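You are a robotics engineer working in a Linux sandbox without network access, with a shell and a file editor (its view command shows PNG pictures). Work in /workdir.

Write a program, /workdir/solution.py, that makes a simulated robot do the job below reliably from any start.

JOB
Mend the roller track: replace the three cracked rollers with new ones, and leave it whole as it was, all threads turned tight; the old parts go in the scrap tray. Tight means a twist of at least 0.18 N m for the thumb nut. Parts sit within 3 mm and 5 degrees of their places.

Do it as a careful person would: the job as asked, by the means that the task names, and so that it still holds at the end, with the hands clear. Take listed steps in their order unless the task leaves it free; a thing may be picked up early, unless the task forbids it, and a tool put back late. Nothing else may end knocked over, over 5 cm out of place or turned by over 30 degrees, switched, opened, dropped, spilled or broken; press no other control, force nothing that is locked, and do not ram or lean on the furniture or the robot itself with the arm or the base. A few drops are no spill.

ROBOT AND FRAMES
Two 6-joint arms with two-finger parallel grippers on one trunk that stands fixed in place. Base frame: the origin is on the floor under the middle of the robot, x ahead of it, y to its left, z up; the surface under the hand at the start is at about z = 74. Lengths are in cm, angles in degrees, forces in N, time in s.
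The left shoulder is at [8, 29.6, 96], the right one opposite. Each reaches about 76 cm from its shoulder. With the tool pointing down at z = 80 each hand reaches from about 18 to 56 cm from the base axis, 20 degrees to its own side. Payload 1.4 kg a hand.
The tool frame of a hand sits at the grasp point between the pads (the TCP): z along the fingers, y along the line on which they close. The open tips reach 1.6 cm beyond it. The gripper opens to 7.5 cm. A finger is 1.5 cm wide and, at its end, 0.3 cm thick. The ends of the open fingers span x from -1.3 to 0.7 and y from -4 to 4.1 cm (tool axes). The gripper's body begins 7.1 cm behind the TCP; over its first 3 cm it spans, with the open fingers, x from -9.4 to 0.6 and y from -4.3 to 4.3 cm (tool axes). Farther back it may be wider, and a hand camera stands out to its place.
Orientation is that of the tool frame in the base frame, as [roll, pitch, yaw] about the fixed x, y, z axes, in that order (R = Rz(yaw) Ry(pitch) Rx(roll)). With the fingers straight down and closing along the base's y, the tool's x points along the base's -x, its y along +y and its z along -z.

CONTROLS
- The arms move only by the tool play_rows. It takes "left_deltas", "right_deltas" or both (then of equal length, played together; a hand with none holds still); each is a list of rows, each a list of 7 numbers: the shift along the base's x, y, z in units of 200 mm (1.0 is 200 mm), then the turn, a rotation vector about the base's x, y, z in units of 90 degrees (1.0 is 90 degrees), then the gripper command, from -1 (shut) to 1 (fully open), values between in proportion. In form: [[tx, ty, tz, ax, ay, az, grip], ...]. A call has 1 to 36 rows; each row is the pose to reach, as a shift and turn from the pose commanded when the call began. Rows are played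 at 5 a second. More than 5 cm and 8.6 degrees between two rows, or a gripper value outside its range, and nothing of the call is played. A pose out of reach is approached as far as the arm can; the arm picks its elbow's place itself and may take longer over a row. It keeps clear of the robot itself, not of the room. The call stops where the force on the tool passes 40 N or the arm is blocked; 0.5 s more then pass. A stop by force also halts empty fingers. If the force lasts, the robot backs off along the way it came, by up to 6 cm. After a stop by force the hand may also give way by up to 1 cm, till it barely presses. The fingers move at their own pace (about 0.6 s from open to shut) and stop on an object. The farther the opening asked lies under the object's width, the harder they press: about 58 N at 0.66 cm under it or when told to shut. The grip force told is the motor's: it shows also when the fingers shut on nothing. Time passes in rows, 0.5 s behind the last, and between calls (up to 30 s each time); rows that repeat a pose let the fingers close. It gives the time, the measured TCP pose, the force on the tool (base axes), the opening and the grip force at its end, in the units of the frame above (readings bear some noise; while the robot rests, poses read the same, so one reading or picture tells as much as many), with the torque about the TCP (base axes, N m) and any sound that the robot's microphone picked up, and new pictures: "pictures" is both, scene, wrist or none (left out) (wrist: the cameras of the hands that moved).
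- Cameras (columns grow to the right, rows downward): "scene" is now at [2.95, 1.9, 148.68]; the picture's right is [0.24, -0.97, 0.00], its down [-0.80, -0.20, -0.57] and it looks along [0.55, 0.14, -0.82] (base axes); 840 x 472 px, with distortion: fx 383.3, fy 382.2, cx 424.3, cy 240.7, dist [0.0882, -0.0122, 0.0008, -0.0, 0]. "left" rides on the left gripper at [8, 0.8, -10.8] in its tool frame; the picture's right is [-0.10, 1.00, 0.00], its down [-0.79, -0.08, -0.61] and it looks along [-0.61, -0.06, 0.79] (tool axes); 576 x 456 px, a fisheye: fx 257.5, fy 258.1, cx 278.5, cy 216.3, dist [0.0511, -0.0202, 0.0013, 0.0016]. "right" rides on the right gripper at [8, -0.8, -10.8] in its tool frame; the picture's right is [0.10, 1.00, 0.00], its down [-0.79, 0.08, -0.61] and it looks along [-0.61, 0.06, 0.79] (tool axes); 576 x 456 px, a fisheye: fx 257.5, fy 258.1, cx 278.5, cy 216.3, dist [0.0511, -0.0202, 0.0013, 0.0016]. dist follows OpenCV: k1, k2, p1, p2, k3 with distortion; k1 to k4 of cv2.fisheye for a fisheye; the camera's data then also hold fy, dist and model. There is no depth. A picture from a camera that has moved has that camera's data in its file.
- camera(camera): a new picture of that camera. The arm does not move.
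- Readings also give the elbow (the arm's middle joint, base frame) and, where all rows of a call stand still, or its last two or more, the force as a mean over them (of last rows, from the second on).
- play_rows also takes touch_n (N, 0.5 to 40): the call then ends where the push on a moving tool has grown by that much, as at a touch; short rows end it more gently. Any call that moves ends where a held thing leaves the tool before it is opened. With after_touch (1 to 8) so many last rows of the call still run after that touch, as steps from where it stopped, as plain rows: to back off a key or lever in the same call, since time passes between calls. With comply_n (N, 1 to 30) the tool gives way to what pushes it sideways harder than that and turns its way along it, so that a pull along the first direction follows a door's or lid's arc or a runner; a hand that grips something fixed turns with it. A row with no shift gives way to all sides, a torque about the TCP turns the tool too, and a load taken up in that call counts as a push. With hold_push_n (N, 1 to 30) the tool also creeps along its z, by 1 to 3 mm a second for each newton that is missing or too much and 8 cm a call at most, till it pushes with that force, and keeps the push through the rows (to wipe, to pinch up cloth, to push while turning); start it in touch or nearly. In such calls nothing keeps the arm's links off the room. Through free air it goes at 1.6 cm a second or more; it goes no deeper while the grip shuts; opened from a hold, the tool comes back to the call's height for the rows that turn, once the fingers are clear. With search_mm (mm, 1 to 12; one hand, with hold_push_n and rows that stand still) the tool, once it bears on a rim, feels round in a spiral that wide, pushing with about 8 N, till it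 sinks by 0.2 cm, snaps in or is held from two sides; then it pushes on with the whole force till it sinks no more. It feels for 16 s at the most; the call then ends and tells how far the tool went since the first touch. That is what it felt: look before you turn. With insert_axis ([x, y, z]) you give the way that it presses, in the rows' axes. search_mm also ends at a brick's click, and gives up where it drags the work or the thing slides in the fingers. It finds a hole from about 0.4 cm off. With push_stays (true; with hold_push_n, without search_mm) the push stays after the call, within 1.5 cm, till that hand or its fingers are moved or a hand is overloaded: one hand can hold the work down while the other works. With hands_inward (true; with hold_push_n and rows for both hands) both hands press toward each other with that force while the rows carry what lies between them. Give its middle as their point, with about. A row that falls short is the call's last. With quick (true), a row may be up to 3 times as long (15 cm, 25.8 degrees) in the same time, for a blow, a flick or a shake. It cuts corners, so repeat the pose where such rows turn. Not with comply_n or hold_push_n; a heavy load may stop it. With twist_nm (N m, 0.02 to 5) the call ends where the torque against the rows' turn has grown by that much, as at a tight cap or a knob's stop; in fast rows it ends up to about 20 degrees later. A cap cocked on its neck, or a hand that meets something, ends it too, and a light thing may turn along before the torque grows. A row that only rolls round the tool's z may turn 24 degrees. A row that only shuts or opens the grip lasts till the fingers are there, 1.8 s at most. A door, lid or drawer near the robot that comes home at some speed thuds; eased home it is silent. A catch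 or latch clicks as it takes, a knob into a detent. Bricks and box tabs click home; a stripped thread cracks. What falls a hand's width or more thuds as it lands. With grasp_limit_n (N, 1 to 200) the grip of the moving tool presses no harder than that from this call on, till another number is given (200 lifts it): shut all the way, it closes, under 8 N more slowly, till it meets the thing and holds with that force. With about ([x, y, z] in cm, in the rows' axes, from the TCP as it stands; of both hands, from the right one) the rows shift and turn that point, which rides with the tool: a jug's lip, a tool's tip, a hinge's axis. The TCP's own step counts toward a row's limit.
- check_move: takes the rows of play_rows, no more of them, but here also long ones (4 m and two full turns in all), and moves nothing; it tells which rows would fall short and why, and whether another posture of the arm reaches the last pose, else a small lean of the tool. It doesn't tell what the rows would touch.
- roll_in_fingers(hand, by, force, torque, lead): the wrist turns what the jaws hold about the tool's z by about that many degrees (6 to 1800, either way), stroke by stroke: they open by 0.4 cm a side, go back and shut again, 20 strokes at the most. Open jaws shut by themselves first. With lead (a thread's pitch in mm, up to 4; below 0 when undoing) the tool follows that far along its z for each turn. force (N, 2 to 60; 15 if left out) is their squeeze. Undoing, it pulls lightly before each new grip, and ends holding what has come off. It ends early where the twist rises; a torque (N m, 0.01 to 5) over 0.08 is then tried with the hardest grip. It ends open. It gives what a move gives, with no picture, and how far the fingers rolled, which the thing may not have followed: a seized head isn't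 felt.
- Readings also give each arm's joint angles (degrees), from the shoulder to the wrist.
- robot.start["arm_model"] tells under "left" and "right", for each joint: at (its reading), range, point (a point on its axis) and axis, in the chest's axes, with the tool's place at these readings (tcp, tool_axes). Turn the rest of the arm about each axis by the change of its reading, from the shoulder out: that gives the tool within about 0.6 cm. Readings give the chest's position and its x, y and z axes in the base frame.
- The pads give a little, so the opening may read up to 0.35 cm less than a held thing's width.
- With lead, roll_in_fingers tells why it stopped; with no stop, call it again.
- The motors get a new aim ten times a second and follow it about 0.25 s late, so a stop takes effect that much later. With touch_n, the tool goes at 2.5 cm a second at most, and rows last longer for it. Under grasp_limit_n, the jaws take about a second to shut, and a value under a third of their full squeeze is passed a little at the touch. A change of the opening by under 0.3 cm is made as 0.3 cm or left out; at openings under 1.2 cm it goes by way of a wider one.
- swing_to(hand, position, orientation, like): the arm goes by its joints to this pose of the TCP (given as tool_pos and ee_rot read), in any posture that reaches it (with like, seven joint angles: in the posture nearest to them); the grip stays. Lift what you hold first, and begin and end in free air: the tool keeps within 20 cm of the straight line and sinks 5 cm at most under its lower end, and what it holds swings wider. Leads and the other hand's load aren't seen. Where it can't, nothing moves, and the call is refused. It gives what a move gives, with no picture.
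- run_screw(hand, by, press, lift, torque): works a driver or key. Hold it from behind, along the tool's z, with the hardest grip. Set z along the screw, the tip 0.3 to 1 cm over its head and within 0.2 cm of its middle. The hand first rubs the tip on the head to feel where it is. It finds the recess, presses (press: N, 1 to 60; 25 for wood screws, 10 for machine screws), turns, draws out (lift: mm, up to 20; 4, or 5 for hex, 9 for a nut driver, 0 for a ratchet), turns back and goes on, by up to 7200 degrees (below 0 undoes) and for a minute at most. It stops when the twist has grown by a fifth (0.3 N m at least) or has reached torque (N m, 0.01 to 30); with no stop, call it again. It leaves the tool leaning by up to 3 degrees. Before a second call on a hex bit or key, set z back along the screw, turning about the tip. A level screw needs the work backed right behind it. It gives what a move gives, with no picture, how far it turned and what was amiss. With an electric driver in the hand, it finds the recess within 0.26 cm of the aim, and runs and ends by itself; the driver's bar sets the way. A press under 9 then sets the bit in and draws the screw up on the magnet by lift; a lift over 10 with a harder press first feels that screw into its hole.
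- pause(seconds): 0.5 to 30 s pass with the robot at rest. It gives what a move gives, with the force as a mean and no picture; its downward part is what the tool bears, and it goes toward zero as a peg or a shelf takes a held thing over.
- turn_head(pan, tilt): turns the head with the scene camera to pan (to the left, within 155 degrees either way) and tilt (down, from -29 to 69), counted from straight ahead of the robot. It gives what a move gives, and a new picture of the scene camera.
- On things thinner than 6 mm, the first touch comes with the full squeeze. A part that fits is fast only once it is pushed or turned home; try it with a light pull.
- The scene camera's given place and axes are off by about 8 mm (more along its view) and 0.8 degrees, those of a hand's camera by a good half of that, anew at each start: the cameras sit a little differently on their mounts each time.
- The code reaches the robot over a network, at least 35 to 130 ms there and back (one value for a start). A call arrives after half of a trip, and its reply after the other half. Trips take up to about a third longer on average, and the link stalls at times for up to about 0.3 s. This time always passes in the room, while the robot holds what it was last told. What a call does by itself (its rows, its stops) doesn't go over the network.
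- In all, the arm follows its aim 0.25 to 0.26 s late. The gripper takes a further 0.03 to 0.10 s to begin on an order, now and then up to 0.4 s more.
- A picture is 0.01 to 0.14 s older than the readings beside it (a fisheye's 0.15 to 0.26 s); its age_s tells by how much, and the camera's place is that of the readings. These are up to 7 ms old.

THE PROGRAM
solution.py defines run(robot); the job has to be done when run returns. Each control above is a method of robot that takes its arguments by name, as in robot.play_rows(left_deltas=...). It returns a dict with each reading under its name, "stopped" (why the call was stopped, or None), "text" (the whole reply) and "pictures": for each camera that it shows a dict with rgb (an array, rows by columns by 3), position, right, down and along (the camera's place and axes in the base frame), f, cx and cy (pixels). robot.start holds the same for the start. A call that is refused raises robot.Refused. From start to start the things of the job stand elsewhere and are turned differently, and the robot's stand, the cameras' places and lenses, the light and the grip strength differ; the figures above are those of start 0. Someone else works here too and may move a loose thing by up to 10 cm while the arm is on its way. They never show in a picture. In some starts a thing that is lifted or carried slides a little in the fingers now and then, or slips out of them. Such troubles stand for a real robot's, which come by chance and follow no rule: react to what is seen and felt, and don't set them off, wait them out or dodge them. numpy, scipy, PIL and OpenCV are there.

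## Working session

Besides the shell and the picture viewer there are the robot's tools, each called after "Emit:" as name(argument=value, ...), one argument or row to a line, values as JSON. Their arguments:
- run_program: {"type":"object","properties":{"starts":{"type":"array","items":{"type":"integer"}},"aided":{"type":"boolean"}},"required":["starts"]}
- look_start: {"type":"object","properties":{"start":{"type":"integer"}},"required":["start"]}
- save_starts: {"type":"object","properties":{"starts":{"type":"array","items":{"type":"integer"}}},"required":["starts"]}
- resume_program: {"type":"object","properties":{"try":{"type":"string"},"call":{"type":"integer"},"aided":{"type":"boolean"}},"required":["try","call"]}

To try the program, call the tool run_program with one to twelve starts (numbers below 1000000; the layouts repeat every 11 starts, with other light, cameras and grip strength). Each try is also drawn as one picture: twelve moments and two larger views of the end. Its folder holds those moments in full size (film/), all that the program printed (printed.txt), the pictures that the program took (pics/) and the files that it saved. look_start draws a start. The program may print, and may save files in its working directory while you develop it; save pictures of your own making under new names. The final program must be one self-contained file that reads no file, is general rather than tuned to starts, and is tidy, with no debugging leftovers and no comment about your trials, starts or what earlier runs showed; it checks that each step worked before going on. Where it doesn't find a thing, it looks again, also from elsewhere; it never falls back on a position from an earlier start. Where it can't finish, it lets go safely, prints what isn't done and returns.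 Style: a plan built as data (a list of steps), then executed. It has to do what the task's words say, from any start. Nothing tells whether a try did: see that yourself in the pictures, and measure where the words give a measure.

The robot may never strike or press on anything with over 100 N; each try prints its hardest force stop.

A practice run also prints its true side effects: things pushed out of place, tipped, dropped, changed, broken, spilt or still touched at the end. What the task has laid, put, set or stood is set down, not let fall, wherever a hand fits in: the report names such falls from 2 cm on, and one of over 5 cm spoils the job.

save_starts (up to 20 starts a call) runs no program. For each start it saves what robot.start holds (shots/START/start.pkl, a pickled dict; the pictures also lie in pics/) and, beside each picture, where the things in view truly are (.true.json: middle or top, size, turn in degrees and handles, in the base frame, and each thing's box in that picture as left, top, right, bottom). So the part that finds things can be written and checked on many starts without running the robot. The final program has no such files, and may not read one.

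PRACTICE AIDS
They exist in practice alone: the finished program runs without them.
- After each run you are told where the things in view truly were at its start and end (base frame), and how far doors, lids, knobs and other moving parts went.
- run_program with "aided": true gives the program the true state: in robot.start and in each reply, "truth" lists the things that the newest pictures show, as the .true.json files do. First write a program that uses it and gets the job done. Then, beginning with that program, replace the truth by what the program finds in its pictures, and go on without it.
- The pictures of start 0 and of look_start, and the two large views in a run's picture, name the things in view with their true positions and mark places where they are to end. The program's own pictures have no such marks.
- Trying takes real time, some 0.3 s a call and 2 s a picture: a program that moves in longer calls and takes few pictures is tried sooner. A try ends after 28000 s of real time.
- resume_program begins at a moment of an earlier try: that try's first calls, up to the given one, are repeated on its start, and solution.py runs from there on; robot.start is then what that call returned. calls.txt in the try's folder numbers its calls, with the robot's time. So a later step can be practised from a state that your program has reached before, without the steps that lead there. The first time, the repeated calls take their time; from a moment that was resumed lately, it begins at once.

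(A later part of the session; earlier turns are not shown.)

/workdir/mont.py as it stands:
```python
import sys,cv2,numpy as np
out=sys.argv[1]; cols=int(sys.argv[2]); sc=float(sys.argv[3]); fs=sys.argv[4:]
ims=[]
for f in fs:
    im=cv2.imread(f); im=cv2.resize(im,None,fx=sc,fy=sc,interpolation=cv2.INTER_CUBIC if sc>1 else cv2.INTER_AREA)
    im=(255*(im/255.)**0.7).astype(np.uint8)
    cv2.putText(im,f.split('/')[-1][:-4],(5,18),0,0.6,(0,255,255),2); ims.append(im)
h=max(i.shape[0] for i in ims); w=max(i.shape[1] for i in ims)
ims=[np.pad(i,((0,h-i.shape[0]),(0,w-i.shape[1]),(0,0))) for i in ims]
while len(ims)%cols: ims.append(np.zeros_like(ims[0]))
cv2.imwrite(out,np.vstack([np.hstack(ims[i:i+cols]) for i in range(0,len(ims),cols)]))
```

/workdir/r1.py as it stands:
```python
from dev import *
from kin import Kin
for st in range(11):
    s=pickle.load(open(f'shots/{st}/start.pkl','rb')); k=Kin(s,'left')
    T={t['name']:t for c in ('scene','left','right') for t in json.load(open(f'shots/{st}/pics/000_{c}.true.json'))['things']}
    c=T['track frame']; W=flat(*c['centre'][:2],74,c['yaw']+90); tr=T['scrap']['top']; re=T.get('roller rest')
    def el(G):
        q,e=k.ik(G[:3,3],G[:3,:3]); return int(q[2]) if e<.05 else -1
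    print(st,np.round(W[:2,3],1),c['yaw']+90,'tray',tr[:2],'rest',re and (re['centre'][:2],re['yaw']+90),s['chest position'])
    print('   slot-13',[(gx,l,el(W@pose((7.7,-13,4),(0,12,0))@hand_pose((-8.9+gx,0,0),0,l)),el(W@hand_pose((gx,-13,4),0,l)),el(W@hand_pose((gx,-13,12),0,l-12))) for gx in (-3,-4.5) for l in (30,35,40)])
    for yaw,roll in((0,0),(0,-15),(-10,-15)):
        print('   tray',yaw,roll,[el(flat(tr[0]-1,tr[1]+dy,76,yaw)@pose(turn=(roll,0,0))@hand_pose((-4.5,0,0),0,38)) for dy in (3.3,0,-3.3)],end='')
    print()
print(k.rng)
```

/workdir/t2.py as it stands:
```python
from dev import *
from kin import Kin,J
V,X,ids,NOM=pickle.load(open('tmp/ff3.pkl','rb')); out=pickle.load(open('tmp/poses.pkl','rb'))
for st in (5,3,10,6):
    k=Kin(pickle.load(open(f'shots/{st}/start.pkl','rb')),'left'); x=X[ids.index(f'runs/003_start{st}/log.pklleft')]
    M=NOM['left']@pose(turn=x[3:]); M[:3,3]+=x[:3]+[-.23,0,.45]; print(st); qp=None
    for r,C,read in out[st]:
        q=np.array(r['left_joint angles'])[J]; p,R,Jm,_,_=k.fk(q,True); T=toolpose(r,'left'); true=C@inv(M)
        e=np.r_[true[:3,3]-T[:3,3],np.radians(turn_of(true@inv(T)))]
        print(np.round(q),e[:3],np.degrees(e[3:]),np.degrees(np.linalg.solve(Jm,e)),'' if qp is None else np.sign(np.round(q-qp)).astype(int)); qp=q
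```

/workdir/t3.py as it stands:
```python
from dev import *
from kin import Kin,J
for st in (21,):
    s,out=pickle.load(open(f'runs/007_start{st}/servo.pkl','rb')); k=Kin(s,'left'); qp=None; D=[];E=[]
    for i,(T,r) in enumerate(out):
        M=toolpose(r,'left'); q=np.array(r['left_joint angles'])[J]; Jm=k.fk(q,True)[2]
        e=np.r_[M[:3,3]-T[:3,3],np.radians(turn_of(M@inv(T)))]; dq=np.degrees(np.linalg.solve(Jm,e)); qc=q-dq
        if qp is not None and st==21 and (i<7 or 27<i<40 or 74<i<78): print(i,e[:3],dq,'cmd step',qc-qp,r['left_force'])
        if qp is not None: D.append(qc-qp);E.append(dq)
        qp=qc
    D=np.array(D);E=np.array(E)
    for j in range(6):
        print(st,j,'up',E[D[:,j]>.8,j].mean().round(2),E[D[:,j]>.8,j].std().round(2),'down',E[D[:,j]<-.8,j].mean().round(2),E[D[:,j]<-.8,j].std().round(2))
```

View /workdir/tmp/a.png

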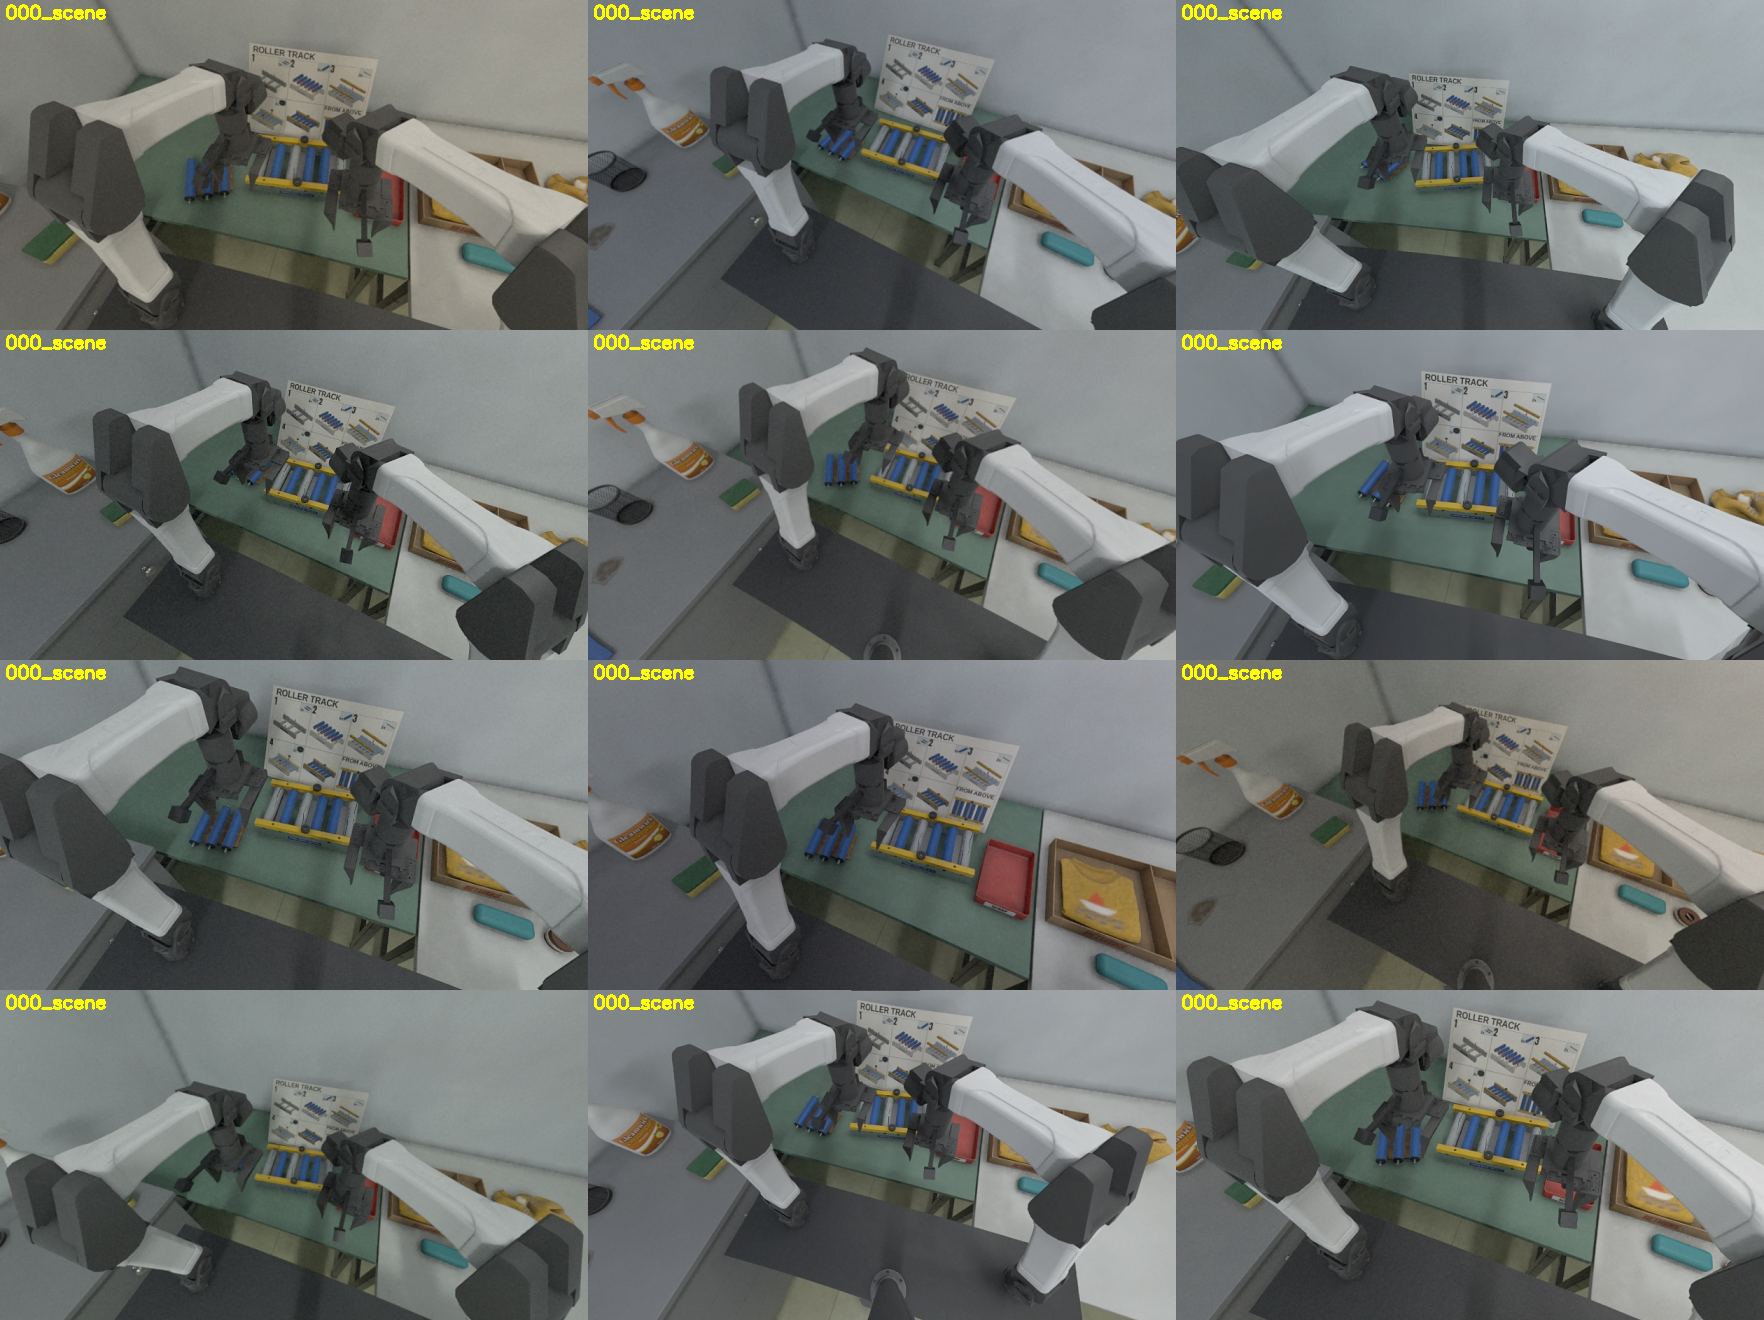

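```bash
cd /workdir && mkdir -p old && cp src/*.py old/ && mv exp*.py ff*.py fingerfit*.py t1.py t2.py t3.py m1.py r1.py old/ && python3 - <<'E'
import pickle,numpy as np
L=pickle.load(open('/workdir/runs/003_start5/log.pkl','rb'))
for t,r in L[:14]: print(t,list(r['pictures']),r.get('left_gripper_width'),r.get('left_tool_pos'))
r=L[3][1]; print(r['text']); print({k:(v if k!='rgb' else v.shape) for k,v in r['pictures']['left'].items()})
print([k for k in r])
E
head -12 runs/010_start5/calls.txt; sed -n 136,146p runs/010_start5/calls.txt | cut -c1-200; python3 mont.py tmp/a.png 3 1 runs/003_start5/pics/00{4,5,6,7,9}_left.png runs/010_start5/pics/182_left.png; ls runs/010_start5/pics/*.png
```

```text
rel [] 7.5 [32.49, 22.27, 97.08]
rel [] 7.5 [42.08, 31.97, 103.92]
grip ['right', 'left'] 7.5 [42.08, 31.98, 103.92]
grip ['right', 'left'] 5.01 [42.08, 31.94, 103.92]
grip ['right', 'left'] 3.39 [42.07, 31.98, 103.92]
grip ['right', 'left'] 1.51 [42.02, 31.94, 103.78]
grip ['right', 'left'] 0.0 [42.01, 32.02, 103.8]
rel [] 0.0 [42.01, 32.01, 103.81]
rel [] 7.5 [27.94, 44.81, 97.21]
cam ['scene'] None None
rel [] 7.5 [44.66, 12.83, 92.14]
rel ['left'] 7.5 [44.69, 12.71, 92.14]
rel [] 7.5 [45.81, 12.47, 85.03]
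rel ['left'] 7.5 [45.94, 12.67, 84.9]
time: 8.7
left_tool_pos: [42.08, 31.94, 103.92]
left_ee_rot: [-179.4, 64.8, -179.3]
left_force: [0.5, -0.7, 1.0]
left_mean force: [-0.02, -0.12, -0.19]
left_moment: [-0.01, -0.01, -0.01]
left_gripper_width: 5.01
left_gripper_force: 0.1
left_joint angles: [-4.9, -24.3, 0.0, 132.4, 7.1, 85.5, -1.8]
left_elbow: [-2.81, 29.21, 120.1]
right_tool_pos: [41.89, -21.82, 104.1]
right_ee_rot: [-180.0, 64.9, -180.0]
right_force: [-0.1, -0.3, 0.6]
right_mean force: [0.38, 0.25, 0.5]
right_moment: [0.04, -0.02, -0.03]
right_gripper_width: 5.01
right_gripper_force: 0.0
right_joint angles: [19.8, -21.4, 0.0, 130.1, 7.8, 107.9, 8.7]
right_elbow: [-1.19, -32.61, 120.61]
left joints allow a turn about the tool's z of: [120.0, -120.0]
right joints allow a turn about the tool's z of: [110.0, -130.0]
chest position: [0.02, -0.01, 96.01]
chest axes: [[1.0, 0.0, 0.0], [0.0, 1.0, 0.0], [0.0, 0.0, 1.0]]
head pan, tilt: [11.3, 55.3]
{'position': array([ 28.83,  32.6 , 101.37]), 'right': array([0.0401, 0.9957, 0.0836]), 'down': array([-0.2183, -0.0731,  0.9732]), 'along': array([ 0.9751, -0.0572,  0.2143]), 'f': 257.5, 'cx': 278.5, 'cy': 216.3, 'fy': 258.1, 'dist': array([ 0.0511, -0.0202,  0.0013,  0.0016]), 'model': 'fisheye', 'age_s': 0.235, 'rgb': (456, 576, 3)}
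['stopped', 'text', 'time', 'left_tool_pos', 'left_ee_rot', 'left_force', 'left_mean force', 'left_moment', 'left_gripper_width', 'left_gripper_force', 'left_joint angles', 'left_elbow', 'right_tool_pos', 'right_ee_rot', 'right_force', 'right_mean force', 'right_moment', 'right_gripper_width', 'right_gripper_force', 'right_joint angles', 'right_elbow', "left joints allow a turn about the tool's z of", "right joints allow a turn about the tool's z of", 'chest position', 'chest axes', 'head pan, tilt', 'truth', 'pictures']
1 3.2 s play_rows
2 6.2 s play_rows
3 7.4 s play_rows
4 8.5 s play_rows
5 10.3 s play_rows
6 10.4 s camera
7 12.8 s play_rows
8 14.0 s play_rows
9 14.2 s camera
10 15.2 s play_rows
11 16.4 s play_rows
12 20.6 s play_rows
136 224.9 s play_rows
137 225.0 s camera
138 226.1 s play_rows
139 228.9 s play_rows
140 230.3 s play_rows
141 232.7 s play_rows
142 234.1 s play_rows
143 235.4 s play_rows
144 236.6 s play_rows
145 239.2 s play_rows
146 242.6 s play_rows
runs/010_start5/pics/182_left.png
runs/010_start5/pics/184_left.png
runs/010_start5/pics/187_left.png
runs/010_start5/pics/189_left.png
runs/010_start5/pics/191_left.png
runs/010_start5/pics/193_left.png
runs/010_start5/pics/195_left.png
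runs/010_start5/pics/198_left.png
runs/010_start5/pics/203_left.png
runs/010_start5/pics/207_left.png
runs/010_start5/pics/210_left.png
runs/010_start5/pics/214_left.png
runs/010_start5/pics/217_left.png
runs/010_start5/pics/220_left.png
runs/010_start5/pics/223_left.png
runs/010_start5/pics/227_left.png
```

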